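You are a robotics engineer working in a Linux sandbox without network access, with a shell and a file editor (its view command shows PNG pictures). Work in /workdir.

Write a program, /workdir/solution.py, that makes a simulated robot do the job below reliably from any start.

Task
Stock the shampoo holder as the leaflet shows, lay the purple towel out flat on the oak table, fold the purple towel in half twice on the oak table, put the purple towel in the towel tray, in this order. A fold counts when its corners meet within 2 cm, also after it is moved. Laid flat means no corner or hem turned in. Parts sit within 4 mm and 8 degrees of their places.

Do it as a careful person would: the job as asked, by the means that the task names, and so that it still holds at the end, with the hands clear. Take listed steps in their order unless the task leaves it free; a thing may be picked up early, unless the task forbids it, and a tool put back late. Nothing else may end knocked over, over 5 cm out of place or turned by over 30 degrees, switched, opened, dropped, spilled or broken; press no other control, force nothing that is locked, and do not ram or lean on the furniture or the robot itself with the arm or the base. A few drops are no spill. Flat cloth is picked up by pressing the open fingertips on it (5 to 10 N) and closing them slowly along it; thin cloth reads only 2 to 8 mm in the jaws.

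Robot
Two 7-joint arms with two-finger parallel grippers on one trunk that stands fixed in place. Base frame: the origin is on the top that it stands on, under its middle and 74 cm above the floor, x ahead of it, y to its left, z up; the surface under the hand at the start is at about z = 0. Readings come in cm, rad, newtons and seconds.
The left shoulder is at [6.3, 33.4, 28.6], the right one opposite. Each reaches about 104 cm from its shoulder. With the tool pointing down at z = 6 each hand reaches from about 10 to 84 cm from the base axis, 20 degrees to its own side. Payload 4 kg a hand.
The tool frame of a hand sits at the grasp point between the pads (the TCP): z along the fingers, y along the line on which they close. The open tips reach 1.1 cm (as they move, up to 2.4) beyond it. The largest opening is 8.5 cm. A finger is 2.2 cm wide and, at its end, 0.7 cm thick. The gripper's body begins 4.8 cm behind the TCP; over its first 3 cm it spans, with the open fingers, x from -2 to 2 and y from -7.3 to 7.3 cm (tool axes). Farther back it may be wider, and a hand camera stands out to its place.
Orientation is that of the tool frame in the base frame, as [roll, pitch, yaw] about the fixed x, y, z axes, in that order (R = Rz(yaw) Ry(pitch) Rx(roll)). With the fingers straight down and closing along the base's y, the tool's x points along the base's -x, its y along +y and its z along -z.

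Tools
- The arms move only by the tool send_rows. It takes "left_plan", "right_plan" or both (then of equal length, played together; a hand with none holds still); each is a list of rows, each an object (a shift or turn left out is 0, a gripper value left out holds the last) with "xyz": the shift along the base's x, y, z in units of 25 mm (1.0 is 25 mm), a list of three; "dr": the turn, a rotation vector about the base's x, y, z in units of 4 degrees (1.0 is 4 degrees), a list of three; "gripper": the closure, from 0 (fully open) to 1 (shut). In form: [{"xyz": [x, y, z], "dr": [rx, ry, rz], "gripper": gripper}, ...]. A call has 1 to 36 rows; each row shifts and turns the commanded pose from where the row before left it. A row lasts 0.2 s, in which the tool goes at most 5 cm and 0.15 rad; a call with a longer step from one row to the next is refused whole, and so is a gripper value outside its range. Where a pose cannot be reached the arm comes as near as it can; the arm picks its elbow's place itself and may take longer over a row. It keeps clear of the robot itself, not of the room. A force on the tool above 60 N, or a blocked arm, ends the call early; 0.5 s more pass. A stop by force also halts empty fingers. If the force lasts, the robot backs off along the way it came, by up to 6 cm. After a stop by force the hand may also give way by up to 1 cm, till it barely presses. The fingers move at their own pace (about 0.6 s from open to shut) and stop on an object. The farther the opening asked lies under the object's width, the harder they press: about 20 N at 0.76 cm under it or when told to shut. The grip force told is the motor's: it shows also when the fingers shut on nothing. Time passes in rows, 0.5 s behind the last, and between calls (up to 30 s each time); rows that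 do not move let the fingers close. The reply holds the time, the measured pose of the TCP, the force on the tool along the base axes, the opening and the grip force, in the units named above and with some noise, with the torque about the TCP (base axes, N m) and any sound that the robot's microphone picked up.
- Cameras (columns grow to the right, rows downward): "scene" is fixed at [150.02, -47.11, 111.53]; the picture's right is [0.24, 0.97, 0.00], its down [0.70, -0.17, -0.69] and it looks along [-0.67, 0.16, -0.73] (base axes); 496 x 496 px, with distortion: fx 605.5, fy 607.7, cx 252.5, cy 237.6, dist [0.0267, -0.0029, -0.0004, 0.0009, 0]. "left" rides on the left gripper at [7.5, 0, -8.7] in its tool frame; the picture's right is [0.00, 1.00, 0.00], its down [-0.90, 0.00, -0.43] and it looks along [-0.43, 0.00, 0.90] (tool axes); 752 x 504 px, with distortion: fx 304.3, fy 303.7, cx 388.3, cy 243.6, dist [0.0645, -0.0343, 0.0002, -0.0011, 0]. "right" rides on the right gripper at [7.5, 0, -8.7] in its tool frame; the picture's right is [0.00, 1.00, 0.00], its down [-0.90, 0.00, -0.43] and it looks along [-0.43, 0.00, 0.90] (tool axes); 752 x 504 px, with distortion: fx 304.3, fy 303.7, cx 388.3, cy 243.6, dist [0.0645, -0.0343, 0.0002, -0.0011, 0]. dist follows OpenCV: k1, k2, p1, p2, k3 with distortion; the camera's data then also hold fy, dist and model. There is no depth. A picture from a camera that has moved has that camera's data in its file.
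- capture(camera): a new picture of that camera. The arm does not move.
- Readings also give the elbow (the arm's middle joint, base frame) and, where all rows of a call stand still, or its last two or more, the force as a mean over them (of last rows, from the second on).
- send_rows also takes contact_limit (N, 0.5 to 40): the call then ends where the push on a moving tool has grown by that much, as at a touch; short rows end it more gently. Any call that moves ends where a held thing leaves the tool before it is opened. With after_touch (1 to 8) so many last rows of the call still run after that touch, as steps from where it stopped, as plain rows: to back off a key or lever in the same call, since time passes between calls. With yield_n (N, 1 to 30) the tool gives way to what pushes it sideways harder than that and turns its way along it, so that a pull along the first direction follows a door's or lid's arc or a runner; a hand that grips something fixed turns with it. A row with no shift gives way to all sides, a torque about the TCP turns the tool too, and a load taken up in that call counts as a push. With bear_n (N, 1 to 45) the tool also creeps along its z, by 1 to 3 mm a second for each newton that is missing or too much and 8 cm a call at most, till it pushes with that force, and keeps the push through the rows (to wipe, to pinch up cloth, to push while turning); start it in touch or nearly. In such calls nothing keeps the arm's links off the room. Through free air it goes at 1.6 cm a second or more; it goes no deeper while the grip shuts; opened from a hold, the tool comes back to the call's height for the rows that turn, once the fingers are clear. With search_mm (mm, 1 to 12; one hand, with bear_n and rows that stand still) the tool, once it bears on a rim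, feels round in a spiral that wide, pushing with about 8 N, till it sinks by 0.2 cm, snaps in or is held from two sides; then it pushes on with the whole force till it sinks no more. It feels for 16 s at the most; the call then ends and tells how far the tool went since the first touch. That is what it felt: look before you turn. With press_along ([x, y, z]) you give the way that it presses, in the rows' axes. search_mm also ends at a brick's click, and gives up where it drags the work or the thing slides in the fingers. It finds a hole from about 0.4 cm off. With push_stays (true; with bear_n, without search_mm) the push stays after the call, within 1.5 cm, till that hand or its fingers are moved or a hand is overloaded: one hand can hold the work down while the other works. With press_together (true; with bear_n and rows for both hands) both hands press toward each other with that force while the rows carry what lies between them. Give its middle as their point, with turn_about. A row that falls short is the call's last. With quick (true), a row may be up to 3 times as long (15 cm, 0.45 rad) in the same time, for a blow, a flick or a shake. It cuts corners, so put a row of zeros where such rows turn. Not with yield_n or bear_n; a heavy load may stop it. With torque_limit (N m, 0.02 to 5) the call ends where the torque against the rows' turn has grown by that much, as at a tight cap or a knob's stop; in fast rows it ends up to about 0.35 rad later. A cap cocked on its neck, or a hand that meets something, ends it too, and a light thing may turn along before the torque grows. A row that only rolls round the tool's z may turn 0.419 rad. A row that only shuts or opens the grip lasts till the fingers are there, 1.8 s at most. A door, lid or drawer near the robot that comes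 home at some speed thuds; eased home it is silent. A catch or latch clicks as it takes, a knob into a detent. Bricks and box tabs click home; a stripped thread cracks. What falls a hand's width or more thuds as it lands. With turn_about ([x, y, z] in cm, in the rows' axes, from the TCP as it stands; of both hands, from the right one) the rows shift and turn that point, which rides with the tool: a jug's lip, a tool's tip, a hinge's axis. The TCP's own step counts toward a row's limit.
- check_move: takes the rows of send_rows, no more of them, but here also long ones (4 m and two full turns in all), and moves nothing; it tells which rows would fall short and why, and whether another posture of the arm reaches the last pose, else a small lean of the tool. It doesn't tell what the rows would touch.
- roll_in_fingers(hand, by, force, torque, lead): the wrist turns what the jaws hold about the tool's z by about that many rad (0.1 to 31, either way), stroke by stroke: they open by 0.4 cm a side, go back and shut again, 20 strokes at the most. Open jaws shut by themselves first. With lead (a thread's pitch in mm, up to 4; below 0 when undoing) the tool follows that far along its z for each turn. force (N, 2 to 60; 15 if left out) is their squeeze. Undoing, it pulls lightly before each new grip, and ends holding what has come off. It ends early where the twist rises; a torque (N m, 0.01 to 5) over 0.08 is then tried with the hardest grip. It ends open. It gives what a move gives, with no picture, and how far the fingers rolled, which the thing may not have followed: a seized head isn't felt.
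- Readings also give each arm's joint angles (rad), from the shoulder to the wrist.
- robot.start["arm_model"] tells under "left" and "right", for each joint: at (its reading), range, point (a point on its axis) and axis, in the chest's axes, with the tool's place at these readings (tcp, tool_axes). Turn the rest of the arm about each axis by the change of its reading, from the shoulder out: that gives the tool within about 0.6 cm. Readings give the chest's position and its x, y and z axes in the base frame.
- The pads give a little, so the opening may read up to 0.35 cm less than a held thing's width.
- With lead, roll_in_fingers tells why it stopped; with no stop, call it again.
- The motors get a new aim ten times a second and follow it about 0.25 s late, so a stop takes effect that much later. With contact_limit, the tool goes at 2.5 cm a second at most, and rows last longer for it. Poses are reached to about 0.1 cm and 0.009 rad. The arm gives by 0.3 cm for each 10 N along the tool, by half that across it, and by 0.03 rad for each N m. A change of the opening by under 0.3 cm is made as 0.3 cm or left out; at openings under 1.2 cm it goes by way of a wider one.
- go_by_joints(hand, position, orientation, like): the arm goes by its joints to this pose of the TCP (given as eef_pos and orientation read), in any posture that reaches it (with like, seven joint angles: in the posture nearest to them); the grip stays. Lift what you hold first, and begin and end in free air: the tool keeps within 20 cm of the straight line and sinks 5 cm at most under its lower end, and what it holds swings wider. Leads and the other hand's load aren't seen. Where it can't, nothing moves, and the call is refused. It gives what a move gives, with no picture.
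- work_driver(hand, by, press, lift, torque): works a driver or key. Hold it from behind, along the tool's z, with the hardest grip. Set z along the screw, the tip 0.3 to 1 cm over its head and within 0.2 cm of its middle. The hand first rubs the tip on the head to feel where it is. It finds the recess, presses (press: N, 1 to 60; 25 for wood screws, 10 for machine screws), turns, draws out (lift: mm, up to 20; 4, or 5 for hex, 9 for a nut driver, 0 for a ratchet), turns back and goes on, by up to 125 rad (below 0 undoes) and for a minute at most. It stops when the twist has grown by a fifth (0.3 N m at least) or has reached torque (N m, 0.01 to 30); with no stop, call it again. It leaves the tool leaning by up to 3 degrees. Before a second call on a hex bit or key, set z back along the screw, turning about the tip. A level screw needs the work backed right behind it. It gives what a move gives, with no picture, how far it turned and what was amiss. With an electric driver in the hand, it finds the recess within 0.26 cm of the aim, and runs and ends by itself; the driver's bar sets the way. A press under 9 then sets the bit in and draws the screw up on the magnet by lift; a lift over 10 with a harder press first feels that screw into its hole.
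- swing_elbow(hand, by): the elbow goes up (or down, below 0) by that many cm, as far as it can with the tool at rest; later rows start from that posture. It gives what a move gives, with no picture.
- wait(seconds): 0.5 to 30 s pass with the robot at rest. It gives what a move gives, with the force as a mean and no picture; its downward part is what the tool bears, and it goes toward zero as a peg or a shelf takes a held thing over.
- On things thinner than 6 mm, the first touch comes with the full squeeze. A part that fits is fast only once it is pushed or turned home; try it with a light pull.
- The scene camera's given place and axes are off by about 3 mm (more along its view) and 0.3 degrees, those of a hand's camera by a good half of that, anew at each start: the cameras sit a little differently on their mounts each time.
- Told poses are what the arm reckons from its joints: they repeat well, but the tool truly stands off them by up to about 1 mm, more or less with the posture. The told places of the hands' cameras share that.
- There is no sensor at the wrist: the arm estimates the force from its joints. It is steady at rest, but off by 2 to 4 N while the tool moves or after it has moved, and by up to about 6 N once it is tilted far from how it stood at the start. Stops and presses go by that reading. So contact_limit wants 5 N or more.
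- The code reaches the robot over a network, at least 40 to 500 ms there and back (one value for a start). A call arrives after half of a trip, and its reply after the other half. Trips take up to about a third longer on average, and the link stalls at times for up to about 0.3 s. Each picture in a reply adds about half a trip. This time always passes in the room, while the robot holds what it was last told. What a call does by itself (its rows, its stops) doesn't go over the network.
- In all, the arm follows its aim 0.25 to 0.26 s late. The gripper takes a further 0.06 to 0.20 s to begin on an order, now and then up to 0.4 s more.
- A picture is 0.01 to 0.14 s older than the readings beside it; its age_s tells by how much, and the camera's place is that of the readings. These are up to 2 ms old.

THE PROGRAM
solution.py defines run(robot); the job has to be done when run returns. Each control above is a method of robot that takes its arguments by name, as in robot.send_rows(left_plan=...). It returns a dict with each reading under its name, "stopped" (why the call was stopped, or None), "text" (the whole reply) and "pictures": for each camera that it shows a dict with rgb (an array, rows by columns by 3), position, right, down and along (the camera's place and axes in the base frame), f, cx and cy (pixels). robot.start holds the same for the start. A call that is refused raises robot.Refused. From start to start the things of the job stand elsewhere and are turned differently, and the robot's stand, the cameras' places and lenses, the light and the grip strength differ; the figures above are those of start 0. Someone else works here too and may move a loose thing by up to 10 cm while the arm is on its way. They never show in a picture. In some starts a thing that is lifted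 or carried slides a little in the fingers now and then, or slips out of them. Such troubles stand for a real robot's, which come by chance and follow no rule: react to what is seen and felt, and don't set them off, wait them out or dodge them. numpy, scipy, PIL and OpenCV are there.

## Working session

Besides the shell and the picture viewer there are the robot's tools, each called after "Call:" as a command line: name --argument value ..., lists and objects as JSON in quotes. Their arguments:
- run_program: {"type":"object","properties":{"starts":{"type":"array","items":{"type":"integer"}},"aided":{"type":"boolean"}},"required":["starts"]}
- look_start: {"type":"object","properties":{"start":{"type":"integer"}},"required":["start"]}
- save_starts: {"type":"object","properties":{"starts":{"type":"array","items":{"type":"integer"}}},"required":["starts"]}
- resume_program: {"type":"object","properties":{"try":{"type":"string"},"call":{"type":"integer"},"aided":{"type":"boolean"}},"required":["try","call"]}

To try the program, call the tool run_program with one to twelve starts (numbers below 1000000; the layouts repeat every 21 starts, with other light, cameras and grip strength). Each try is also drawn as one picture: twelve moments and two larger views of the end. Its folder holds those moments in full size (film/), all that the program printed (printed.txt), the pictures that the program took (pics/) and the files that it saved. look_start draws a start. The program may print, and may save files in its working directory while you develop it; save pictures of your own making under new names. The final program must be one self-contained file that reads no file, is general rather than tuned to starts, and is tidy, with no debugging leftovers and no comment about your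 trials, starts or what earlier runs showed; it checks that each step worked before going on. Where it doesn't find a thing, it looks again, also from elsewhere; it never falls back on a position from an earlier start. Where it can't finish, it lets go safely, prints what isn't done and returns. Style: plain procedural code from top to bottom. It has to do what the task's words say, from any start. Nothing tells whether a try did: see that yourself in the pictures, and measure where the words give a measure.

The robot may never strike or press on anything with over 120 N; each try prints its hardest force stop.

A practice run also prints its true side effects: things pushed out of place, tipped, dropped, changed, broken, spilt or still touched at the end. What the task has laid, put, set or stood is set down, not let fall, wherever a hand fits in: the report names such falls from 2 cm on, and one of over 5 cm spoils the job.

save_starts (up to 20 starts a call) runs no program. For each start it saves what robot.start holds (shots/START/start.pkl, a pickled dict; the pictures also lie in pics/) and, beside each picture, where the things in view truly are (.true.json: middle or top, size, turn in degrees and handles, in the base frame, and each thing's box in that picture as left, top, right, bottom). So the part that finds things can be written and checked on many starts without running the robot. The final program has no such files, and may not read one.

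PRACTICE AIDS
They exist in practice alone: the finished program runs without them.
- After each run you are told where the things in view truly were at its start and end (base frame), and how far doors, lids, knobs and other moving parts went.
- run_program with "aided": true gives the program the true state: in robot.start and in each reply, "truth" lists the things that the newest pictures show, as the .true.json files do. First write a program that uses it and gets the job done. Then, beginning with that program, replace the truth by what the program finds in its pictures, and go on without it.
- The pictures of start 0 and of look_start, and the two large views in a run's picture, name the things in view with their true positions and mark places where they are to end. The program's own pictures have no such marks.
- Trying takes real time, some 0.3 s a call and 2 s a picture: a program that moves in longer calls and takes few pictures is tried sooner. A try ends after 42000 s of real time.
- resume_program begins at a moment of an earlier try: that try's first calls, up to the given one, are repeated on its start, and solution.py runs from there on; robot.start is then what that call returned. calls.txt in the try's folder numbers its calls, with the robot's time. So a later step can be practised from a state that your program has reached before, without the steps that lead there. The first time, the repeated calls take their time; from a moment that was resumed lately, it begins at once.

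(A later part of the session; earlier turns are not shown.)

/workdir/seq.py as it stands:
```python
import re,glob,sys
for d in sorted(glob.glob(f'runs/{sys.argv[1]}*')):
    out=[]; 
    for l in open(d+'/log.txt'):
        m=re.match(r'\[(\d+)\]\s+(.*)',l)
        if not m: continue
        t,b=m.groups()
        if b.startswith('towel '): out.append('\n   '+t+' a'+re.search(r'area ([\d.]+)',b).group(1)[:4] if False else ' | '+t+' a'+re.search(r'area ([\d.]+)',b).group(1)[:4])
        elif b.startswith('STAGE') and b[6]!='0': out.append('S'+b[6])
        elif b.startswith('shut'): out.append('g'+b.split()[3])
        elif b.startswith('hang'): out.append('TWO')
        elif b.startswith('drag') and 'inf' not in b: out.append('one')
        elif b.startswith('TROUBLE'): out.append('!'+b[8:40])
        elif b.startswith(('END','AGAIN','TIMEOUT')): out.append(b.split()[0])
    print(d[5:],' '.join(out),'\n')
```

```bash
cd /workdir; cat src/c_stock.py
```

```text
# ---------------------------------------------------------------- stocking the holder

def fit_holder(view, place):
    """The holder's place in a view, and the contrast, up to 1, along the worse pair of its edges."""
    view, corners = without(view, ['leaflet', 'holder'] + list(PARTS)), at_height(rectangle(HOLDER), PLATE)
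    place = fit_place([view], 'dark', place, corners, 1.5, 0.18)[0]
    points, tangents, _ = polygon_outline(corners, 0.4)(None)
    outward = at_height(-normal(tangents), 0.0)
    (inner, seen), (outer, also) = [sample(view, 'dark', placed(place, points + step * outward)) for step in (-0.3, 0.3)]
    weights = abs(tangents[:, :2]).T * seen * also
    return place, (weights @ (inner - outer) / (weights.sum(1) + 1)).min()


def locate_holder(hand):
    """Notes exactly where the holder stands, and returns a view from straight above it."""
    for least in (0.58, 0.3, 0.3, 0.3, 0.3):
        before = world['holder']
        view = look_down(hand, before, 29)
        place, quality = fit_holder(view, before)
        log('holder', r1(place, 2), r1(quality, 2), TRUTH['shampoo holder']['centre'], TRUTH['shampoo holder']['yaw'])
        if quality < least:
            views = [look_down(hand, before[:2] + 12 * direction(angle), 38) for angle in np.arange(3) * 2.1 + random.random()]
            nearby = length(GRID - before[:2]) < 25
            place = find_rectangle(from_above(views, 'dark', PLATE)[1] * nearby, from_above(views, 'oak')[1] * nearby, HOLDER, 2.0)[0]
            place[2] = before[2] + wrap(2 * (place[2] - before[2])) / 2
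        note('holder', place)
        if quality >= least and length(place[:2] - before[:2]) < 2:
            return view
    raise Trouble('the holder was not found')


def calibrate(hand):
    """Looks at the holder from four sides, to learn how the camera sits and which way round the holder is."""
    locate_holder(hand)
    views, rows, seen = [], [np.eye(5)[2:] * 0.1], [np.zeros(3)]
    outline = polygon_outline(at_height(rectangle(HOLDER), PLATE), 0.4)
    for turn, tilt in ((0.9, -0.05), (2.4, -0.45), (3.9, -0.05), (5.4, -0.45)):
        headings = bearing(world['holder'][:2] - SHOULDER[hand][:2]) + turn + np.arange(-0.45, 0.5, 0.15)
        view = look_down(hand, world['holder'], 29, headings=headings, tilts=(tilt, -0.25, -0.5 - tilt))
        place, quality = fit_holder(view, world['holder'])
        if quality > 0.3 and length(place[:2] - world['holder'][:2]) < 1:
            frame = at_height(place, 0.0), turned(place[2] * UP)
            view = without(view, ['leaflet'] + list(PARTS))
            seen.append(fit_outline([without(view, ['holder'])], 'dark', frame, outline, np.eye(6)[:3], 0.3, 0.18)[0][0])
            rows.append(np.c_[np.eye(3)[:, :2], -view['axes'].T])
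            views.append((view, place))
    if len(views) < 3:
        raise Trouble('the holder was not seen well')
    solution = np.linalg.lstsq(np.vstack(rows), np.concatenate(seen), rcond=None)[0]
    log('calib', hand, r1(solution, 2), r1(np.std(np.vstack(rows) @ solution - np.concatenate(seen)), 3))
    state['mount', hand] = solution[2:]
    label = np.array([(x, y, PLATE) for x in np.linspace(-1.4, 1.4, 20) for y in (-6.55, -6.35, -6.15)])
    light = [sum(np.prod(sample(view, 'light', placed(place + (0, 0, flip), label)), 0).mean() for view, place in views)
             for flip in (0, np.pi)]
    log('label', r1(light, 2))
    note('holder', (*solution[:2], world['holder'][2] + np.pi * np.argmax(light)))


def in_seat(name, frame):
    return frame[1][2, 2] > 0.995 and length(frame[0] - at_height(seat(name), PLATE)) < 0.5


def fit_loose_part(views, name, place):
    """The frame of a part near a place that may stand, lean or lie, and how well it fits."""
    part, views = PARTS[name], [without(view, ['leaflet']) for view in views]

    def agreement(points):
        values, seen = np.moveaxis([sample(view, part['colour'], points) for view in views], 1, 0)
        return (values * seen).sum(0) / np.maximum(seen.sum(0), 2)

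    points = np.concatenate([at_height(GRID[length(GRID - place) < 12], height) for height in np.arange(0.5, 11)])
    votes = agreement(points)
    centre, fits = points[votes >= 0.85 * votes.max()].mean(0), []
    for azimuth, lean in [(0, 0)] + [(azimuth, lean) for lean in (0.5, 1.1, 1.6, 2.2, 2.9) for azimuth in HEADINGS[::2]]:
        rotation = turned(azimuth * UP) @ turned((0, lean, 0))
        start = centre - np.mean(part['coloured']) * rotation[:, 2], rotation
        freedoms = np.vstack([np.eye(6)[:3], np.c_[np.zeros((2, 3)), rotation.T[:2]]])
        (origin, rotation), quality = fit_part(views, name, start, freedoms, 2.0)
        lowest = min(origin[2] + end * rotation[2, 2] - radius * length(rotation[:2, 2]) for radius, *ends in part['sections'] for end in ends)
        afloat = max(-lowest, lowest - (3.0 if within(world['holder'], HOLDER, origin) > -4 else 0.8), 0)
        colour = agreement(origin + np.outer(part['coloured'], rotation[:, 2])).mean()
        fits.append((quality + 0.5 * colour - 0.2 * afloat + 0.15 * (rotation[2, 2] > 0.99), origin, rotation))
    score, origin, rotation = max(fits, key=lambda fit: fit[0])
    log('search', name, r1(score, 2), r1(centre), r1(origin, 2), r1(rotation[:, 2], 2), 'centre', r1(origin + rotation[:, 2] * part['sections'][-1][2] / 2), tr(name))
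    if rotation[2, 2] < 0.99:
        return (origin, rotation), score
    gaps = {thing: length(origin[:2] - seat(thing)) for thing in PARTS}
    levels = [0.0] if within(world['holder'], HOLDER, origin) < -1 else [PARTS[thing]['ring'][1] for thing in PARTS if gaps[thing] < 6]
    levels = [PLATE] if gaps[name] < 0.7 else levels + [PLATE] * (min(gaps.values()) < 1.2 or not levels)
    return fit_part(views, name, upright(origin, min(levels, key=lambda level: abs(level - origin[2]))), SLIDE, 0.6)[0], score


def search_part(name):
    """Finds a part that has been moved or has fallen: first near to where it was, then on the whole table."""
    for wide in (False, True, True):
        views = tour(0.15) if wide else [look_down(hand_near(frames[name][0]), frames[name][0], 36)]
        place, score = spot_part(views, name)
        if score > 0.12:
            hand = hand_near(place)
            views = [look_down(hand, place + 11 * direction(angle), 28) for angle in np.arange(4) * np.pi / 2 + random.random()]
            frame, score = fit_loose_part(views, name, place)
            if score > 0.7:
                note_part(name, frame)
                (stocked.add if in_seat(name, frame) else stocked.discard)(name)
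                lost.discard(name)
                return
    raise Trouble(f'the {name} was not found')


def locate_part(hand, name):
    """Notes exactly where an upright part is."""
    for _ in range(3):
        origin = frames[name][0]
        view = look_down(hand, origin, origin[2] + PARTS[name]['sections'][-1][2] + 17)
        frame, quality = fit_crown(view, name, fit_part([view], name, frames[name], SLIDE)[0])
        log('nadir', r1(frame[0], 2), r1(quality, 2), tr(name))
        if quality < 0.55:
            break
        note_part(name, frame)
        if length(frame[0] - origin) < 1.5:
            return
    if state['setbacks'] < 2:
        raise Trouble(f'the {name} was not seen where it was')


def grip_position(name, frame, rotation):
    """Where the TCP is when the pads hold a part."""
    width, height = PARTS[name]['grip']
    return frame[0] + height * frame[1][:, 2] - (fingertip(width) - 1.1) * rotation[..., 2]


def rise_to_clear(name):
    """How far above its grip the hand must be for the fingertips to clear a part."""
    return max(PARTS[name]['sections'][-1][2] - PARTS[name]['grip'][1], 2.0) + 3.0


def finger_gap():
    """How much wider than a part the fingers open to take it; less once roomier ways have failed."""
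    return 2.4 if state['setbacks'] < 2 else 1.3


def grip_room(hand, name, frame, rotations, gap):
    """How roomy each way of holding a part is, on the straight way down to it; below 0 it does not work."""
    positions = np.array([grip_position(name, frame, rotations) + rise * UP for rise in range(0, 11, 2)])
    path = positions, np.broadcast_to(rotations, (6, *rotations.shape))
    free = clearance(hand, path, PARTS[name]['grip'][0] + gap, ignore=[name, 'towel'], alone=True).min(0)
    reach, least = slack(hand, *path).min(0), 0.1 - 0.2 * min(state['setbacks'], 4)
    return np.minimum(free - least, 3.0) + np.minimum(reach, 4.0) / 2 - 20 * (np.maximum(least - free, 0) + np.maximum(-reach, 0))


def lies(name):
    return frames[name][1][2, 2] < np.cos(0.9)


def frame_to_grip(name):
    """A part's frame; for one that lies, a frame that leans by just as much as the hand is to turn it."""
    (origin, rotation), height = frames[name], PARTS[name]['grip'][1]
    if not lies(name):
        return frames[name]
    lean = min(np.arccos(max(rotation[2, 2], -1)) - PARTS[name]['settles'], 1.55)
    pads = np.maximum(origin + height * rotation[:, 2], (-np.inf, -np.inf, 1.9))
    rotation = turned(bearing(rotation[:, 2]) * UP) @ turned((0, lean, 0))
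    return pads - height * rotation[:, 2], rotation


def plan_part(name, hands):
    """How to stand a part in its seat, or else on a bare place: (hand, rotation to take, target, rotation to put), or None."""
    frame = frame_to_grip(name)
    axis = frame[1][:, 2]
    lean, tilts = np.arccos(np.clip(axis[2], -1, 1)), np.arange(-1.5, 1.51 if lies(name) else 0.8, 0.15)
    takes = puts = np.array([[tool(heading, tilt) for heading in HEADINGS] for tilt in tilts])
    if lean > 0:
        takes = np.array([[tool(bearing(axis), tilt - lean), tool(bearing(axis) + np.pi, tilt + lean)] for tilt in tilts])
    take_room = {hand: grip_room(hand, name, frame, takes, finger_gap()) for hand in hands}
    for target in ([] if lies(name) else [at_height(seat(name), PLATE)]) + free_spots(name, frame[0]):
        plans = []
        for hand in hands:
            for k in np.flatnonzero(take_room[hand].max(1) > 0):
                put_room = grip_room(hand, name, upright(target, target[2]), puts[k], 1.6)
                score = take_room[hand][k].max() + put_room.max() - 3 * abs(tilts[k]) + 3 * (('mount', hand) in state)
                if put_room.max() > 0:
                    plans.append((score + random.normal(0, min(state['setbacks'], 2)), hand,
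                                  takes[k, take_room[hand][k].argmax()], target, puts[k, put_room.argmax()]))
        if plans:
            best = max(plans, key=lambda plan: plan[0])
            log('plan', name, best[1], r1(best[0]), r1(target), r1(best[2][:, 2], 2), r1(best[4][:, 2], 2))
            return best[1:]
    log('no plan', name)
    return None


def free_spots(name, near):
    """Some bare places on the table with room for a part and the hand, the nearest first."""
    cells = at_height(GRID[::8, ::8].reshape(-1, 2), 0.0)
    boxes = stand_boxes() + [box for thing in blocks if thing != name for box in blocks[thing]]
    free = (within(world['table'], TABLE, cells) > 9) & (box_distance(cells, boxes) > 8) & (within(world['tray'], TRAY, cells) < 0)
    return sorted(cells[free], key=lambda cell: length(cell[:2] - near[:2]))[:40:4]


def view_in_hand(hand):
    """A view of the hand's camera, in the tool frame."""
    view, (position, rotation) = look(hand), pose(hand)
    return dict(view, position=(view['position'] - position) @ rotation, axes=view['axes'] @ rotation)


def follow_slide(name, held, before, after):
    """The frame of a held part after it may have slid, from matching its looks in two views."""
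    origin, rotation = held
    rays = np.stack(np.meshgrid(np.arange(-0.3, 0.3, 0.01), np.arange(-0.3, 0.6, 0.01), 1.0), -1).reshape(-1, 3) @ before['axes']
    depths = np.arange(6.0, 22.0, 0.1)
    inside = in_sections((before['position'] - origin + depths[:, None, None] * rays) @ rotation, PARTS[name]['sections'], 0.15)
    skin = (before['position'] + depths[inside.argmax(0), None] * rays)[inside.any(0)]
    skin = skin[sample(before, 'edge', skin)[1] > 0]
    pads = origin + PARTS[name]['grip'][1] * rotation[:, 2]

    def moved(points, change):
        return pads + (change[0], 0, change[1]) + (points - pads) @ turned((0, change[2] / 4, 0)).T

    def pattern(view, points):
        values = np.array([sample(view, layer, points)[0] for layer in ('edges', 'colour')])
        return unit(values - values.mean(1, keepdims=True))

    def mismatch(change):
        return 0.05 * length(change) - (wanted * pattern(after, moved(skin, change))).sum()

    change = np.zeros(3)
    for blur in (6.0, 3.0, 1.5):
        for view in (before, after):
            view['edges'] = cv2.GaussianBlur(np.sqrt(view['edge']), (0, 0), blur)
            view['colour'] = cv2.GaussianBlur(view[PARTS[name]['colour']], (0, 0), blur)
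        wanted, simplex = pattern(before, skin), change + np.eye(4)[:, 1:] * blur / 8
        change = optimize.minimize(mismatch, change, method='Nelder-Mead',
                                   options=dict(initial_simplex=simplex, xatol=0.02, fatol=0.001)).x
    log('slide', r1(change, 2), r1([mismatch(np.zeros(3)), mismatch(change)], 2))
    if length(change) < 0.35 or mismatch(np.zeros(3)) - mismatch(change) < 0.4:
        return held
    return moved(origin, change), turned((0, change[2] / 4, 0)) @ rotation


def pick_part(hand, name, frame, rotation):
    """Grips a part and lifts it a little; returns its frame in the tool frame and a view of it there."""
    width = PARTS[name]['grip'][0]
    position = grip_position(name, frame, rotation)
    travel(hand, (position + rise_to_clear(name) * UP, rotation), width + finger_gap())
    seen, quality = fit_part([look(hand)], name, frames[name], SLIDE, 1.0)
    log('pre', r1(seen[0] - frames[name][0], 2), r1(quality, 2), tr(name))
    if quality < 0.3 or length(seen[0] - frames[name][0]) > 0.7:
        raise Trouble(f'the {name} is no longer where it was')
    if not move({hand: [(position, rotation)]}, 0.5, contact_limit=8):
        raise Trouble(f'the fingers met something on the way down to the {name}')
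    set_opening([hand], width - 0.9)
    log('grip', opening(hand), rel(hand, name))
    if abs(opening(hand) - width + 0.1) > 0.45:
        raise Trouble(f'the {name} is not in the fingers')
    position, rotation = pose(hand)
    held = (frame[0] - position) @ rotation, rotation.T @ frame[1]
    held[0][1] = -PARTS[name]['grip'][1] * held[1][1, 2]
    view = view_in_hand(hand)
    if not move({hand: [(position + 4 * UP, rotation)]}, 1.5):
        raise Trouble(f'the {name} slipped')
    return held, view


def standing(held, foot, rotation):
    """The pose, near to a rotation, in which a held part stands upright on a point."""
    axis = rotation @ held[1][:, 2]
    rotation = turned(np.cross(axis, UP)) @ rotation
    return foot - rotation @ held[0], rotation


def part_load(name, held):
    return np.array([(*(held[0] + height * held[1][:, 2]), 0, radius) for radius, bottom, top in PARTS[name]['sections']
                     for height in np.arange(bottom + radius / 2, top + radius / 2, 1.5)])


def bring_part(hand, name, held, view, target, rotation):
    """Carries a held part over a point and lowers it till it touches; returns its frame in the hand."""
    load = part_load(name, held)
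    low, high = (standing(held, at_height(target, height), rotation) for height in (5.0, 14.0))
    try:
        travel(hand, low, load=load, ignore=[name], step=2.5)
    except Trouble:
        if not holds(hand, name):
            raise
        travel(hand, high, load=load, ignore=[name], step=2.5)
        move({hand: [low]}, 1.5)
    held = follow_slide(name, held, view, view_in_hand(hand))
    log('hover', rel(hand, name), r1(held[0] + held[1][:, 2] * PARTS[name]['sections'][-1][2] / 2, 2), r1(target, 2), true_seat(name))
    if holds(hand, name) and move({hand: [standing(held, at_height(target, 4.0), rotation)]}, 1.0):
        move({hand: [standing(held, target - 0.7 * UP, rotation)]}, 0.25, contact_limit=6)
    if not holds(hand, name):
        raise Trouble(f'the {name} slipped')
    return held


def holds(hand, name):
    return abs(opening(hand) - PARTS[name]['grip'][0] + 0.1) < 0.5


def release_part(hand, name):
    set_opening([hand], PARTS[name]['grip'][0] + 1.6)
    position, rotation = pose(hand)
    move({hand: [(position + rise_to_clear(name) * UP, rotation)]}, 2.0)


def plan_shift(name):
    """How to lay a lying part on a bare place with its top toward the arm: (hand, frame and rotation to take, pose to put)."""
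    (origin, rotation), height = frame_to_grip(name), PARTS[name]['grip'][1]
    tilts, best = np.arange(-1.05, 1.1, 0.15), (0.0,)
    takes = np.array([tool(bearing(rotation[:, 2]) + flip, tilt) for flip in (0, np.pi) for tilt in tilts])
    for hand, slide in itertools.product(HANDS, np.arange(0, height - 2, 2.0)):
        frame = origin - slide * rotation[:, 2], rotation
        take_room = grip_room(hand, name, frame, takes, finger_gap()) - abs(np.tile(tilts, 2))
        take = takes[take_room.argmax()]
        for spot in free_spots(name, SHOULDER[hand] + (50, 0, 0))[:5] if take_room.max() > -1 else []:
            for astray in np.arange(-2, 4) * np.pi / 3:
                spin = turned((bearing(SHOULDER[hand] - spot) + astray - bearing(rotation[:, 2])) * UP)
                laid = spot + 1.9 * UP - height * spin @ rotation[:, 2], spin @ rotation
                put_room = grip_room(hand, name, laid, spin @ take, 1.6)
                score = 10 + take_room.max() + min(put_room, 3) - 2 * abs(astray) - 0.3 * slide
                if put_room > 0 and score > best[0]:
                    best = score, hand, frame, take, (grip_position(name, laid, spin @ take), spin @ take)
    if len(best) == 1:
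        raise Trouble(f'there is no room to take the {name}')
    return best[1:]


def shift_part(name):
    """Moves a part that cannot be stood up where it lies."""
    hand, frame, take, (position, rotation) = plan_shift(name)
    log('shift', hand, r1(position), r1(take[:, 2], 2), r1(rotation[:, 2], 2))
    park(other(hand))
    held = pick_part(hand, name, frame, take)[0]
    travel(hand, (position + 6 * UP, rotation), load=part_load(name, held), ignore=[name], step=2.5)
    move({hand: [(position - 0.5 * UP, rotation)]}, 0.4, contact_limit=6)
    release_part(hand, name)
    note_part(name, (position + rotation @ held[0], rotation @ held[1]))
    lost.add(name)


def stock_part(hand, name):
    """Takes a part to its seat; one that lies or is awkward to hold is stood on a bare place instead."""
    if frames[name][1][2, 2] == 1:
        locate_part(hand, name)
    plan = plan_part(name, [hand])
    if plan is None and lies(name):
        return shift_part(name)
    if plan is None:
        raise Trouble(f'there is no room to take the {name}')
    _, take, target, put = plan
    held, view = pick_part(hand, name, frame_to_grip(name), take)
    now = bring_part(hand, name, held, view, target, put)

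    def sunk():
        return (pose(hand)[0] + pose(hand)[1] @ now[0])[2] < (PLATE + PARTS[name]['ring'][1]) / 2

    log('down', r1(pose(hand)[0] + pose(hand)[1] @ now[0], 2), r1(force(hand)), rel(hand, name))
    if target[2] > 0 and not sunk():
        call('send_rows', **{hand + '_plan': [{}] * 3}, bear_n=8, search_mm=7, press_along=[0, 0, -1])
        log('SEARCH', r1(pose(hand)[0] + pose(hand)[1] @ now[0], 2), r1(force(hand)), rel(hand, name))
        if not sunk():
            move({hand: [(pose(hand)[0] + 3 * UP, pose(hand)[1])]}, 1.0)
            target = max(free_spots(name, target), key=lambda spot: grip_room(hand, name, upright(spot), put, 1.6))
            bring_part(hand, name, held, view, target, put)
    release_part(hand, name)
    if lies(name):
        lost.add(name)
    note_part(name, upright(target, target[2]))
    log('left', tr(name), true_seat(name))
    if target[2] > 0:
        stocked.add(name)
        state['setbacks'] = 0


def let_go_of_part(name):
    """After a mishap: sets down what a hand may still hold, and counts the part as lost."""
    for hand in [hand for hand in HANDS if opening(hand) < OPEN - 0.5]:
        position, rotation = pose(hand)
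        if holds(hand, name):
            with suppress(Trouble):
                spot = at_height(free_spots(name, position)[0], 14.0)
                travel(hand, (spot, rotation), load=np.array([(0, 0, 2, drop, 3.0) for drop in (0, 4)]), ignore=[name], step=2.5)
            move({hand: [(at_height(pose(hand)[0], 2.0), pose(hand)[1])]}, 0.5, contact_limit=6)
        frames[name] = upright(pose(hand)[0])
        if pose(hand)[0][2] < 24:
            release_part(hand, name)
    blocks.pop(name, None)
    lost.add(name)


def check_holder(hand):
    """Notes where the holder stands now, and counts as lost each part that no longer sits in its seat."""
    park(other(hand))
    if ('mount', hand) not in state:
        calibrate(hand)
    view = locate_holder(hand)
    for name in stocked:
        frame, quality = fit_crown(view, name, frames[name])
        log('check', name, r1(length(frame[0] - frames[name][0]), 2), r1(quality, 2))
        if quality < 0.35 or not in_seat(name, frame):
            lost.add(name)


def stock_holder():
    """Seats the parts in the leaflet's order, checking all that are seated each time."""
    hand = min(HANDS, key=lambda hand: length(world['holder'][:2] - SHOULDER[hand][:2]))
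    for _ in range(30):
        name = None
        try:
            searched = set(lost)
            for part in searched:
                search_part(part)
            missing = [part for part in PARTS if part not in stocked]
            plan = plan_part(missing[0], HANDS) if missing else None
            hand = plan[0] if plan else hand
            check_holder(hand)
            lost.difference_update(searched)
            if not lost and not missing:
                return
            if not lost:
                name = missing[0]
                stock_part(hand, name)
        except Trouble as trouble:
            log('TROUBLE', trouble, name and tr(name))
            state['setbacks'] += 1
            if name:
                let_go_of_part(name)
            draw_back()
    raise Trouble('a part would not go into its seat')
```

```bash
cd /workdir; cat f1all.py; python3 f1all.py 058 059 | head -80
```

```text
import re,sys,glob,numpy as np
T=lambda l:np.array(eval(re.search(r'T (\[\[.*?\]\])',l)[1])); f=lambda x:' '.join(f'{a:5.1f}' for a in np.ravel(x)); R=[]
for d in sorted(sum((glob.glob(f'runs/{a}_*') for a in sys.argv[1:]),[])):
    try: L=open(d+'/log.txt').read().split('\n')
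    except: continue
    for i,l in enumerate(L):
        if 'plan F1' not in l: continue
        seg=L[i:i+60]; j=next((k for k,x in enumerate(seg) if '] towel [' in x and ' T [[' in x),None)
        if j is None: continue
        seg=seg[:j+1]; pin=[x for x in seg if 'pinch' in x]; la=[x for x in seg if 'laid' in x and ' T [[' in x]
        if len(pin)!=2 or len(la)!=1 or any('TROUBLE' in x for x in seg): continue
        try: C0=T([x for x in L[:i] if '] towel [' in x][-1])
        except: continue
        C1=T(seg[-1]); CL=T(la[0])
        w=np.array(eval(re.findall(r'\[[-\d., ]+\]',pin[0])[2])); w/=np.linalg.norm(w); A=np.array([[w[1],-w[0]],w])
        for _ in range(2):
            P=C0[:,:2]@A.T; P-=P.mean(0); o=[int(np.argmax(P@s)) for s in ((1,1),(1,-1),(-1,-1),(-1,1))]
            g=np.array([A@(C1[t,:2]-C1[b,:2]) for t,b in ((o[1],o[0]),(o[2],o[3]))])
            gl=np.array([A@(CL[t,:2]-C0[b,:2]) for t,b in ((o[1],o[0]),(o[2],o[3]))])
            if gl[:,0].sum()>=0: break
            A[0]*=-1
        bl=np.array([A@(CL[b,:2]-C0[b,:2]) for b in (o[0],o[3])]); b1=np.array([A@(C1[b,:2]-C0[b,:2]) for b in (o[0],o[3])])
        tp=np.array([A@(C1[t,:2]-CL[t,:2]) for t in (o[1],o[2])])
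        sk=np.linalg.norm(C0[o[0],:2]-C0[o[2],:2])-np.linalg.norm(C0[o[1],:2]-C0[o[3],:2])
        R.append((d[5:8],d.split('start')[1],*g.ravel(),*gl.ravel(),*bl[:,1],*b1[:,1],*tp[:,1],sk,C0[o[0],2],C0[o[3],2],C0[o[1],2],C0[o[2],2],CL[o[1],2],CL[o[2],2]))
import pickle; pickle.dump(R,open('/tmp/f1.pkl','wb'))
for b in sorted({r[0] for r in R}):
    X=np.array([r[2:] for r in R if r[0]==b],float)
    print(b,len(X),'goal u,v far u,v',f(X[:,:4].mean(0)),'sd',f(X[:,:4].std(0)),'| laid',f(X[:,4:8].mean(0)),'| bottom at laid',f(X[:,8:10].mean(0)),'sd',f(X[:,8:10].std(0)))
print('goal u v, far u v | laid goal u v, far u v | bottom@laid g f | bottom after g f | top spring g f | diag skew | z0 bottom g f top g f | z laid')
for r in sorted((r for r in R if r[0]>='055'),key=lambda r:r[5]): print(r[0],r[1],f(r[2:6]),'|',f(r[6:10]),'|',f(r[10:12]),'|',f(r[12:14]),'|',f(r[14:16]),'|',f(r[16]),'|',f(r[17:21]),'|',f(r[21:]))
058 26 goal u,v far u,v   0.7  -0.4   1.2   0.7 sd   0.5   0.6   0.4   1.0 | laid   0.7  -3.0   1.3  -3.6 | bottom at laid   0.1  -0.6 sd   0.5   0.6
059 28 goal u,v far u,v   0.7  -0.2   1.2   0.6 sd   0.5   0.6   0.5   1.0 | laid   0.7  -2.7   1.3  -3.4 | bottom at laid   0.1  -0.5 sd   0.5   0.6
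goal u v, far u v | laid goal u v, far u v | bottom@laid g f | bottom after g f | top spring g f | diag skew | z0 bottom g f top g f | z laid
059 207   0.3  -0.2   1.0  -0.9 |  -0.1  -2.8   1.1  -3.4 |  -0.4  -0.4 |  -0.8  -0.5 |   1.8   1.9 |  -0.0 |   0.8   1.1   1.1   0.4 |   3.7   2.9
059 196   0.1  -0.9   1.2  -0.7 |   0.6  -3.0   1.4  -3.8 |  -0.3  -0.4 |  -0.9  -0.6 |   1.2   2.5 |  -0.2 |   0.3   0.3   1.0   1.1 |   3.1   2.8
059 189   0.1  -0.1   1.5  -0.5 |   0.3  -3.1   1.5  -2.6 |   0.1  -0.5 |   0.1  -0.3 |   3.1   1.8 |   0.8 |   0.7   1.5   0.9   0.5 |   1.2   2.3
059 191  -0.4  -0.2  -0.2  -0.4 |   0.2  -2.3   1.1  -3.3 |  -0.3  -0.9 |  -1.2  -1.3 |   0.9   1.6 |   0.6 |   0.5   0.3   1.3   0.6 |   2.8   3.1
058 182  -0.2   0.1   0.5  -0.4 |   0.0  -3.0   0.7  -3.7 |  -0.1  -0.1 |  -1.0   0.0 |   2.1   3.3 |  -1.3 |   0.3   0.9   0.3   0.3 |   1.1   1.4
058 166  -0.7   0.3  -0.4  -0.3 |  -0.8  -3.5   1.3  -3.4 |  -0.7  -0.1 |  -0.4  -0.1 |   3.4   3.0 |   0.4 |   1.4   0.3   0.5   0.8 |   3.1   3.6
059 192   0.6   0.3   1.1  -0.3 |   0.8  -2.9   0.9  -3.8 |  -0.2  -0.4 |  -0.7  -0.4 |   2.5   3.2 |  -1.0 |   0.6   1.2   0.3   0.3 |   1.1   1.3
059 189  -0.1  -0.1   0.6  -0.3 |  -0.1  -3.0   1.0  -3.3 |  -0.1   0.1 |  -0.4  -0.2 |   2.4   2.8 |   0.1 |   0.9   0.9   0.3   0.3 |   1.2   1.2
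059 190   0.1  -0.4   0.9  -0.2 |  -0.0  -3.1   1.1  -3.6 |  -0.4  -0.3 |  -0.8  -0.3 |   1.9   3.1 |   0.1 |   0.3   0.3   1.6   0.3 |   3.0   2.0
058 172   0.8   0.3   1.0  -0.1 |   1.2  -3.0   0.9  -3.3 |   0.1   0.1 |   0.0  -0.3 |   3.3   2.9 |  -0.1 |   1.0   0.7   0.3   0.3 |   1.1   1.2
059 198   0.5   0.2   0.7  -0.1 |  -0.3  -2.7   1.0  -3.3 |  -0.8  -1.3 |  -1.0  -1.2 |   1.9   2.0 |  -0.3 |   0.3   0.7   1.6   1.6 |   3.8   2.8
058 181   0.2  -0.1   1.1  -0.1 |  -0.4  -2.3   1.1  -3.1 |   0.6  -0.2 |  -0.3  -1.4 |   1.9   1.6 |   0.3 |   0.3   0.3   0.9   0.7 |   3.3   3.1
058 188   0.8   0.2   0.9  -0.1 |   0.8  -3.5   1.0  -3.8 |  -0.1  -0.3 |   0.1  -0.3 |   3.7   3.4 |  -0.9 |   1.5   0.4   1.5   0.3 |   2.3   1.1
059 191   0.2   0.2   1.1  -0.1 |   0.7  -3.1   1.6  -3.7 |  -0.1  -1.1 |  -0.7  -0.7 |   2.6   2.9 |   0.1 |   1.3   1.5   0.3   0.3 |   1.2   1.1
059 203  -0.2  -0.1   0.8  -0.0 |  -0.0  -3.2   0.8  -3.7 |  -0.2  -0.3 |  -0.2  -0.3 |   2.8   3.4 |  -0.4 |   0.8   0.3   0.3   0.3 |   1.1   1.3
058 176   1.0  -0.9   1.3   0.0 |   0.9  -3.5   2.3  -3.8 |   0.3  -0.5 |  -0.5  -1.6 |   2.1   2.2 |   0.0 |   0.3   0.3   0.3   1.0 |   1.4   3.9
058 178   1.2  -0.8   1.2   0.0 |   1.2  -3.3   1.2  -3.7 |   0.8  -0.8 |   0.4  -0.4 |   2.9   3.3 |   0.9 |   0.8   1.3   0.3   0.3 |   1.5   1.2
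058 179   0.4  -1.3   1.0   0.0 |   0.5  -2.9   1.7  -3.9 |  -0.1  -1.0 |  -0.4  -1.2 |   1.2   2.8 |   0.1 |   0.3   0.3   0.9   1.2 |   2.7   3.8
058 184   0.7  -0.8   1.1   0.1 |   0.4  -3.1   0.8  -3.8 |  -0.1  -0.6 |  -0.1  -0.5 |   2.2   3.4 |  -0.5 |   0.3   0.6   0.3   0.3 |   3.2   1.2
058 188   0.0  -1.1   1.4   0.1 |   0.2  -3.5   1.4  -3.3 |  -0.5   0.2 |  -1.3   0.4 |   1.1   3.8 |   0.2 |   0.3   1.4   0.8   0.7 |   2.9   2.5
058 176   0.9  -1.2   1.5   0.1 |   1.0  -3.2   2.1  -3.4 |   0.2  -0.5 |  -0.1  -0.9 |   1.9   2.6 |  -0.2 |   0.3   0.3   1.4   1.0 |   3.2   3.8
059 198   1.0  -0.9   1.4   0.2 |   0.8  -2.7   1.3  -3.4 |   0.8  -0.1 |   0.7  -0.4 |   2.5   3.2 |   0.4 |   0.5   0.6   0.6   1.3 |   3.1   3.2
059 199   1.1   0.1   1.4   0.2 |   1.4  -2.8   1.2  -3.4 |   0.4  -0.5 |   0.1  -0.5 |   3.0   3.2 |  -0.4 |   1.3   0.6   0.3   0.3 |   1.6   1.2
058 180   0.6  -0.8   1.1   0.2 |   0.6  -3.0   1.5  -4.7 |  -0.6  -2.0 |  -0.4  -1.6 |   1.8   3.3 |  -0.3 |   1.0   1.4   0.3   0.3 |   1.9   1.2
058 182   0.5  -0.5   0.9   0.3 |   0.4  -3.2   1.1  -3.4 |   0.2  -0.0 |  -0.6  -0.0 |   2.1   3.7 |   0.2 |   0.4   1.5   0.3   0.6 |   1.0   1.4
058 181   0.9  -0.8   1.4   0.3 |  -0.1  -2.5   1.7  -2.8 |   0.3  -0.5 |  -0.1  -0.7 |   1.6   2.4 |   0.4 |   0.3   0.7   1.4   1.1 |   3.6   3.1
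059 189   0.6   0.8   0.5   0.4 |   0.9  -2.1   0.4  -3.2 |  -0.3   0.0 |   0.0  -0.1 |   2.9   3.5 |  -0.0 |   1.4   1.1   0.7   0.3 |   1.2   1.2
058 172   0.2  -0.5   0.6   0.4 |   0.7  -3.0   1.6  -3.7 |  -0.7  -0.2 |  -0.9  -0.3 |   1.6   3.7 |  -0.0 |   0.7   0.3   1.4   1.2 |   2.7   3.3
059 207   0.7   0.1   1.0   0.4 |   1.0  -2.4   0.8  -2.9 |   0.2   0.1 |  -0.2  -0.4 |   2.3   2.9 |  -0.4 |   1.4   0.9   0.3   0.3 |   1.1   1.2
058 149   0.3  -0.5   1.1   0.4 |   0.1  -3.2   0.9  -3.6 |  -0.1  -0.6 |  -0.7  -0.5 |   2.0   3.5 |   0.0 |   0.3   0.3   0.9   0.3 |   2.9   1.6
058 184   1.2  -0.8   1.5   0.4 |   1.7  -3.2   1.1  -3.5 |   0.4  -0.6 |   0.2  -0.6 |   2.6   3.2 |   0.1 |   0.3   1.0   0.3   0.3 |   1.1   1.2
058 178   1.3   0.2   1.2   0.4 |   1.6  -3.2   0.9  -3.4 |  -0.1  -2.1 |  -0.0  -2.1 |   3.4   1.7 |  -0.8 |   0.9   0.3   0.3   0.3 |   1.5   1.3
058 153   0.9  -0.6   1.3   0.5 |   1.5  -3.2   1.5  -4.4 |   0.1   0.0 |   0.3   0.0 |   2.9   4.9 |  -0.1 |   0.3   0.3   1.6   1.1 |   3.1   1.8
059 203   0.5  -1.2   1.9   0.6 |   0.8  -2.9   2.5  -3.8 |   1.1  -1.1 |   1.1  -1.1 |   2.9   3.4 |   0.3 |   0.3   0.3   0.3   1.4 |   1.4   4.0
059 204   1.4  -0.5   1.7   0.7 |   1.1  -3.0   1.8  -3.7 |   0.7  -1.6 |  -1.0  -2.5 |   1.5   1.9 |   0.6 |   1.1   1.3   0.3   0.8 |   2.4   3.3
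059 192   1.0   0.0   1.4   0.7 |   1.1  -2.8   0.9  -3.3 |   0.1  -0.7 |  -0.1  -0.3 |   2.6   3.8 |  -0.7 |   1.5   1.4   0.6   0.3 |   1.2   1.2
059 196   0.3   0.1   0.5   0.8 |  -0.3  -3.0   0.9  -3.9 |  -0.4  -1.0 |  -0.8  -0.8 |   2.3   3.9 |  -0.0 |   0.3   0.3   1.5   0.4 |   3.6   1.2
059 190   0.9  -1.3   1.3   0.9 |   1.0  -2.7   1.9  -3.7 |   0.0  -0.6 |  -0.1  -0.5 |   1.3   4.2 |   0.7 |   1.2   0.3   1.5   1.3 |   2.7   2.1
059 201   1.3  -1.3   1.6   1.0 |   0.7  -2.8   1.5  -3.2 |   0.3  -1.0 |  -0.1  -1.0 |   1.3   3.2 |   0.6 |   1.2   1.1   0.7   0.3 |   1.4   1.2
059 204   1.3  -0.9   2.6   1.0 |  -0.0  -2.6   2.4  -4.2 |   1.1   0.1 |  -1.0  -0.7 |   0.7   4.5 |  -0.5 |   1.3   0.3   0.7   0.8 |   3.3   3.4
059 190   1.2  -0.6   1.4   1.0 |   1.0  -2.5   1.5  -3.8 |  -0.3  -0.1 |  -0.5  -0.8 |   1.4   4.0 |  -0.4 |   1.1   0.4   1.0   0.3 |   2.6   1.8
058 166   1.4  -0.3   1.2   1.1 |   1.4  -2.7   1.2  -3.2 |   0.7  -0.9 |   0.3  -1.6 |   2.7   2.7 |   0.5 |   1.1   1.0   0.3   0.3 |   1.7   1.0
059 204   1.4   0.0   1.5   1.2 |   1.7  -2.9   1.2  -3.7 |   0.3  -1.6 |   0.5  -2.4 |   3.4   2.5 |  -0.2 |   1.5   0.8   0.3   0.3 |   1.5   1.2
058 179   0.9  -0.7   1.6   1.3 |   0.8  -3.2   1.0  -3.7 |   0.7  -0.5 |   0.6  -0.4 |   3.1   4.6 |   0.2 |   0.3   0.4   0.6   1.1 |   1.8   2.8
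058 181   1.4  -0.1   1.1   1.5 |   0.7  -2.1   1.3  -2.9 |  -0.1  -1.2 |   0.0  -1.0 |   2.1   3.4 |  -0.2 |   1.4   0.3   1.4   0.7 |   3.4   1.5
059 198   0.7  -0.3   1.6   1.8 |   0.7  -2.9   1.5  -2.9 |  -0.0  -0.2 |  -0.1  -0.2 |   2.5   4.5 |  -0.1 |   0.3   0.6   0.3   1.6 |   2.0   2.9
059 207   1.1  -0.0   1.2   1.8 |   1.3  -2.7   0.9  -3.0 |   0.1  -1.1 |   0.2  -1.2 |   2.9   3.7 |  -0.3 |   1.4   0.3   0.3   0.3 |   1.2   1.1
059 191   1.5   0.3   1.7   2.0 |  -0.1  -2.4   1.7  -2.6 |   0.6   0.8 |   0.5   0.8 |   3.2   5.4 |   0.4 |   0.6   0.3   1.0   0.7 |   3.9   3.6
058 180   0.9   0.2   1.3   2.1 |   1.0  -2.8   0.9  -4.1 |   0.3  -0.1 |   0.2   0.7 |   3.2   6.9 |   0.2 |   0.3   1.4   0.3   0.3 |   1.5   1.7
059 201   1.1   1.1   1.7   3.0 |   1.7  -2.0   0.6  -3.4 |   0.7  -0.1 |   0.6   0.4 |   3.6   6.8 |   0.8 |   0.3   1.5   0.3   0.3 |   1.6   1.4
059 201   1.4   0.9   1.6   3.0 |   1.9  -2.1   0.8  -3.5 |   0.3  -0.3 |  -0.3  -0.0 |   2.7   6.5 |   0.8 |   0.5   1.0   0.4   0.3 |   1.5   1.3
058 166   1.6   1.0   1.6   3.0 |   1.0  -2.8   1.4  -3.3 |  -0.6  -0.5 |  -2.0  -0.1 |   1.8   6.2 |   0.0 |   1.1   1.4   0.7   0.6 |   2.6   1.9
058 180   1.3  -1.2   2.1   3.0 |   0.1  -2.7   2.1  -3.4 |   1.2  -0.4 |   0.9  -0.5 |   2.4   5.9 |   0.3 |   1.4   1.0   1.1   0.3 |   3.5   1.2
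058 153   0.8  -0.6   1.4   3.2 |   1.1  -3.2   1.5  -3.7 |   0.3  -1.1 |   0.6  -0.9 |   3.2   6.0 |   0.6 |   0.3   0.3   1.5   1.1 |   3.0   1.5
```

```bash
cd /workdir; python3 seq.py 059 | cut -c1-900; grep -H TROUBLE runs/059_*/log.txt | cut -c1-200 | grep -v 194 | head -30
```

```text
059_start189 !the right hand did not arrive [[  | 370 a0.31 one g0.48  | 436 a0.48 g0.52 g0.64 TWO  | 483 a0.79 g0.68 g0.44 TWO  | 529 a1.02 S1 g0.6 g0.44  | 579 a0.51 S2 g0.72  | 604 a0.25 S3 g0.81  | 677 a0.39 one g0.6  | 708 a0.38 one g0.44  | 736 a0.45 g0.44 g0.68 TWO  | 782 a0.44 g0.68 g0.0 !the towel is not in the fingers  | 822 a0.44 g0.68 g0.48 TWO !the towel slipped  | 878 a0.34 one g0.44  | 909 a0.51 g0.68 g0.75 TWO  | 952 a0.57 g0.48 g0.48 TWO  | 999 a0.47 g0.33 g0.33 TWO  | 1042 a1.01 S1 g0.44 g0.48  | 1084 a0.51 S2 g0.75  | 1108 a0.26 S3 g1.79  | 1190 a0.27 one g0.88  | 1220 a0.33 one g0.56  | 1251 a0.38 one g0.4  | 1281 a0.47 g0.85 g0.6 TWO  | 1328 a0.70 g0.48 g0.48 TWO  | 1374 a1.02 S1 g0.33 g0.48  | 1416 a0.50 S2 g0.75  | 1440 a0.25 S3 TIMEOUT 

059_start190  | 261 a0.30 one g0.41  | 291 a0.55 g0.59 g0.68 TWO  | 342 a0.75 g0.43 g0.41 TWO  | 395 a0.97 S1 g0.27 g0.73  | 438 a0.48 S2 g0.76  | 461 a0.24 S3 g1.81  | 544 a0.22 S4 g1.27  | 564 a0.24 S4  | 609 a0.24 g0.49  | 711 a0.47 g0.68 g0.81 TWO  | 763 a0.54 g0.57 g0.27 TWO  | 811 a0.91 g0.68 g0.81 TWO  | 858 a0.98 S1 g0.43 g0.32  | 899 a0.48 S2 g1.0  | 930 a0.24 S3 g2.0  | 1012 a0.23 S4 g0.97  | 1038 a0.24 S4 g0.41  | 1146 a0.49 g0.49 g0.97 TWO  | 1198 a0.48 g0.35 g0.97 TWO  | 1248 a0.46 g0.32 g0.68 TWO  | 1303 a0.96 S1 g0.43 g0.32  | 1347 a0.48 S2 g0.76  | 1378 a0.24 S3 TIMEOUT 

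059_start191  | 255 a0.29 one g0.44  | 288 a0.42 g0.57 g0.48 TWO  | 354 a0.64 g0.44 g0.44 TWO  | 411 a0.59 g0.32 g0.44 TWO  | 468 a1.01 S1 g0.36 g0.27  | 516 a0.49 S2 g0.88  | 540 a0.25 S3 g0.61  | 603 a0.44 g0.71 g0.53 TWO  | 674 a0.52 g0.44 g0.71 TWO  | 726 a0.54 g0.27 g0.44 TWO  | 783 a0.73 one g0.27  | 814 a0.48 g0.32 g0.27 TWO  | 872 a1.00 g0.4 g0.36 TWO  | 928 a1.00 S1 g0.36 g0.4  | 978 a0.50 S2 g0.8  | 1005 a0.25 S3 g1.24  | 1070 a0.41 g0.8 g0.67 TWO  | 1127 a0.54 g0.44 g0.61 TWO  | 1183 a0.50 g0.44 g0.84 TWO  | 1239 a0.69 one g0.32  | 1269 a0.60 g0.71 g0.32 TWO  | 1325 a0.70 g0.44 g0.44 TWO  | 1380 a0.98 S1 g0.44 g0.44  | 1432 a0.49 S2 g0.71  | 1464 a0.25 S3 TIMEOUT 

059_start192  | 233 a0.30 one g0.61  | 283 a0.50 g0.44 g0.71 TWO  | 338 a0.70 g0.4 g0.88 TWO  | 391 a1.01 S1 g0.4 g0.63  | 446 a0.50 S2 g0.76  | 497 a0.25 S3 g1.64  | 586 a0.23 S4 g0.92  | 614 a0.25 S4  | 671 a0.25 g0.76  | 787 a0.44 g1.15 g0.71 TWO  | 835 a0.47 g0.48 g0.44 TWO  | 882 a0.65 g0.8 g0.63 TWO  | 932 a0.69 one g0.63  | 989 a0.52 g0.44 g0.67 TWO  | 1048 a0.86 g0.4 g0.44 TWO  | 1094 a1.02 S1 g0.61 g0.44  | 1150 a0.51 S2 g0.8  | 1200 a0.25 S3 g1.68  | 1292 a0.23 S4 g1.15  | 1321 a0.25 S4 TIMEOUT 

059_start194 !the right hand did not arrive [[ !there is no room to take the mas !there is no room to take the mas !there is no room to take the mas !there is no room to take the mas !there is no room to take the mas !there is no room to take the mas !there is no room to take the mas !there is no room to take the mas !there is no room to take the mas !there is no room to take the mas !there is no room to take the mas !there is no room to take the mas !there is no room to take the mas !there is no room to take the mas !there is no room to take the mas !there is no room to take the mas !there is no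 room to take the mas !there is no room to take the mas !there is no room to take the mas !there is no room to take the mas !there is no room to take the mas !there is no room to take the mas !there is no room to take the mas !there is no room to take the mas !there is no room to take the mas !th

059_start196  | 263 a0.3 one g0.45  | 318 a0.46 g0.64 g0.31 TWO  | 373 a0.62 g0.28 g0.76 TWO  | 438 a0.89 g0.64 g0.39 TWO  | 498 a0.86 g0.59 g0.76 TWO  | 567 a0.86 g0.84 g0.59 TWO  | 650 a0.88 g0.45 g0.56 TWO  | 728 a0.98 g0.36 g0.45 TWO  | 808 a0.99 S1 g0.45 g0.31  | 860 a0.49 S2 g0.95  | 895 a0.24 S3 g0.64  | 978 a0.41 g0.59 g0.45 TWO  | 1030 a0.74 g0.45 g0.45 TWO  | 1098 a1.00 S1 g0.31 g0.31  | 1147 a0.50 S2 g1.01  | 1190 a0.26 S3 g0.48  | 1290 a0.38 one g0.48  | 1341 a0.51 g0.59 g1.2 TWO  | 1391 a0.51 g0.39 g0.45 TWO  | 1456 a0.71 g0.56 g0.39 TWO TIMEOUT 

059_start198  | 277 a0.31 one g0.41  | 314 a0.48 g0.44 g0.44 TWO  | 376 a0.61 g0.48 g0.44 TWO  | 431 a1.00 S1 g0.44 g0.27  | 484 a0.49 S2 g1.12  | 510 a0.25 S3 g1.84  | 577 a0.22 S4 g1.12  | 607 a0.24 S4 g0.75  | 719 a0.35 one g0.48  | 751 a0.58 g0.71 g0.44 TWO  | 811 a0.64 g0.44 g0.44 TWO  | 869 a1.01 S1 g0.44 g0.27  | 920 a0.49 S2 g0.75  | 949 a0.24 S3 g0.51  | 1008 a0.38 one g1.16  | 1040 a0.44 g0.68 g0.48 TWO  | 1101 a0.56 g0.44 g0.68 TWO  | 1159 a0.42 g0.61 g0.61 TWO  | 1215 a0.41 one g0.44  | 1245 a0.44 g0.48 g0.48 TWO  | 1304 a0.73 g0.75 g0.44 TWO  | 1370 a0.62 g0.48 g0.44 TWO  | 1436 a1.00 S1 g0.31 g0.27  | 1493 a0.49 S2 g0.75  | 1520 a0.25 S3 TIMEOUT 

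059_start199 !the right hand did not arrive [[ !the right hand did not arrive No !the right hand did not arrive [[  | 509 a0.30 one g0.68  | 558 a0.49 g0.65 g0.75 TWO  | 615 a0.52 g0.68 g0.65 TWO  | 674 a0.43 g0.45 g0.35 TWO  | 729 a0.39 one g0.33  | 762 a0.46 g0.6 g0.45 TWO  | 817 a0.78 g0.4 g0.4 TWO  | 876 a0.96 g0.75 g0.65 TWO  | 937 a1.00 S1 g0.6 g0.45  | 990 a0.50 S2 g0.75  | 1016 a0.25 S3 g1.75  | 1086 a0.23 S4 g1.27  | 1113 a0.25 S4  | 1166 a0.25  | 1218 a0.25  | 1264 a0.25 TIMEOUT 

059_start201  | 261 a0.29 one g0.61  | 307 a0.51 g0.83 g0.48 TWO  | 370 a0.83 g0.45 g0.67 TWO  | 423 a0.79 g0.4 g0.56 TWO  | 477 a1.00 S1 g0.29 g0.4  | 527 a0.50 S2 g0.8  | 558 a0.25 S3 g0.4  | 620 a0.61 g0.45 g0.29 TWO  | 672 a0.59 g0.45 g0.45 TWO  | 727 a0.99 !the towel is not where it was  | 739 a0.99 !the towel is not where it was  | 748 a0.99 !the towel is not where it was  | 758 a0.99 one g0.29  | 794 a0.62 g0.45 g0.61 TWO  | 851 a0.51 g0.51 g0.56 TWO  | 907 a1.02 S1 g0.4 g0.4  | 960 a0.52 g0.56 g0.45 TWO  | 1016 a0.52 one g0.51  | 1049 a0.50 g0.45 g0.56 TWO  | 1100 a0.66 g0.56 g0.4 TWO  | 1157 a0.98 S1 g0.4 g0.56  | 1211 a0.52 S2 g0.8  | 1242 a0.25 S3 g0.61  | 1301 a0.39 one g0.56  | 1333 a0.50 g0.48 g0.45 TWO  | 1389 a0.61 g0.4 g0.4 TWO  | 1442 a0.97 g0.4 g0.4 TWO  | 1493 a1.01 S1 g0.45 g0.56 TIMEOUT 

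059_start203  | 249 a0.30 one g0.49  | 311 a0.40 g0.36 g0.79 TWO  | 403 a0.61 g0.49 g0.43 TWO  | 465 a0.90 g0.43 g0.4 TWO  | 528 a1.01 S1 g0.82 g0.26  | 576 a0.49 S2 g0.76  | 622 a0.25 S3 g1.88  | 720 a0.22 S4 g1.25  | 750 a0.25 S4  | 815 a0.25  | 876 a0.25 g0.4  | 996 a0.45 g0.33 g0.79 TWO  | 1067 a0.73 g0.73 g0.43 TWO  | 1125 a0.90 g1.52 g0.82 TWO  | 1190 a1.01 S1 g0.43 g0.43  | 1253 a0.51 S2 g1.06  | 1285 a0.26 S3 !the right hand has no free way  | 1374 a0.28 one g0.76  | 1423 a0.23 one g1.06  | 1476 a0.27 one g0.79 TIMEOUT 

059_start204  | 299 a0.31 one g0.29  | 335 a0.51 g0.52 g0.75 TWO  | 395 a0.82 g0.65 g0.47 TWO  | 450 a0.99 S1 g0.44 g0.44  | 508 a0.49 S2 g0.75  | 537 a0.25 S3 g0.88  | 598 a0.35 one g0.99  | 632 a0.41 g0.6 g0.47 TWO  | 697 a0.73 g0.68 g0.44 TWO  | 756 a1.00 S1 g0.44 g0.31  | 811 a0.48 g0.68 g1.2 TWO  | 870 a0.53 one g0.65  | 904 a0.50 g0.81 g0.39 TWO  | 969 a0.67 g0.44 g0.47 TWO  | 1037 a0.99 S1 g0.44 g0.31  | 1091 a0.48 S2 g0.73  | 1119 a0.25 S3 g1.85  | 1196 a0.22 S4 g1.04  | 1225 a0.23 S4  | 1295 a0.25 TIMEOUT 

059_start207  | 288 a0.30 one g0.33  | 331 a0.45 g0.48 g0.3 TWO  | 395 a0.56 g0.33 g0.37 TWO  | 454 a0.79 g0.41 g0.85 TWO  | 512 a0.59 one g0.37  | 547 a0.68 g0.44 g0.41 TWO  | 602 a0.83 g0.41 g0.41 TWO  | 663 a1.02 S1 g0.3 g0.44  | 717 a0.50 S2 g0.78  | 746 a0.26 S3 g0.3  | 828 a0.59 g0.3 g0.44 TWO  | 882 a0.59 g0.48 g0.41 TWO  | 938 a1.00 S1 g0.44 g0.41  | 992 a0.50 S2 g0.78  | 1021 a0.25 S3 g1.66  | 1114 a0.23 S4 g0.89  | 1148 a0.26 S4  | 1201 a0.25 g0.59  | 1321 a0.44 g0.67 g1.11 TWO  | 1381 a0.96 g0.41 g0.44 TWO  | 1448 a1.02 S1 g0.44 g0.41  | 1503 a0.51 S2 g0.78  | 1540 a0.25 S3 TIMEOUT 

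runs/059_start189/log.txt:[158] TROUBLE the right hand did not arrive [[83.6, -37.0, 5.8], ('tilt', 0), ('foot_top_z', [0.0, 11.5])]
runs/059_start189/log.txt:[806] TROUBLE the towel is not in the fingers
runs/059_start189/log.txt:[859] TROUBLE the towel slipped
runs/059_start199/log.txt:[140] TROUBLE the right hand did not arrive [[75.2, -44.0, 1.9], ('tilt', 90), ('foot_top_z', [-0.8, 4.6])]
runs/059_start199/log.txt:[273] TROUBLE the right hand did not arrive None
runs/059_start199/log.txt:[329] TROUBLE the right hand did not arrive [[57.9, -52.3, 5.8], ('tilt', 1), ('foot_top_z', [0.0, 11.6])]
runs/059_start201/log.txt:[732] TROUBLE the towel is not where it was
runs/059_start201/log.txt:[743] TROUBLE the towel is not where it was
runs/059_start201/log.txt:[753] TROUBLE the towel is not where it was
runs/059_start203/log.txt:[1335] TROUBLE the right hand has no free way
```

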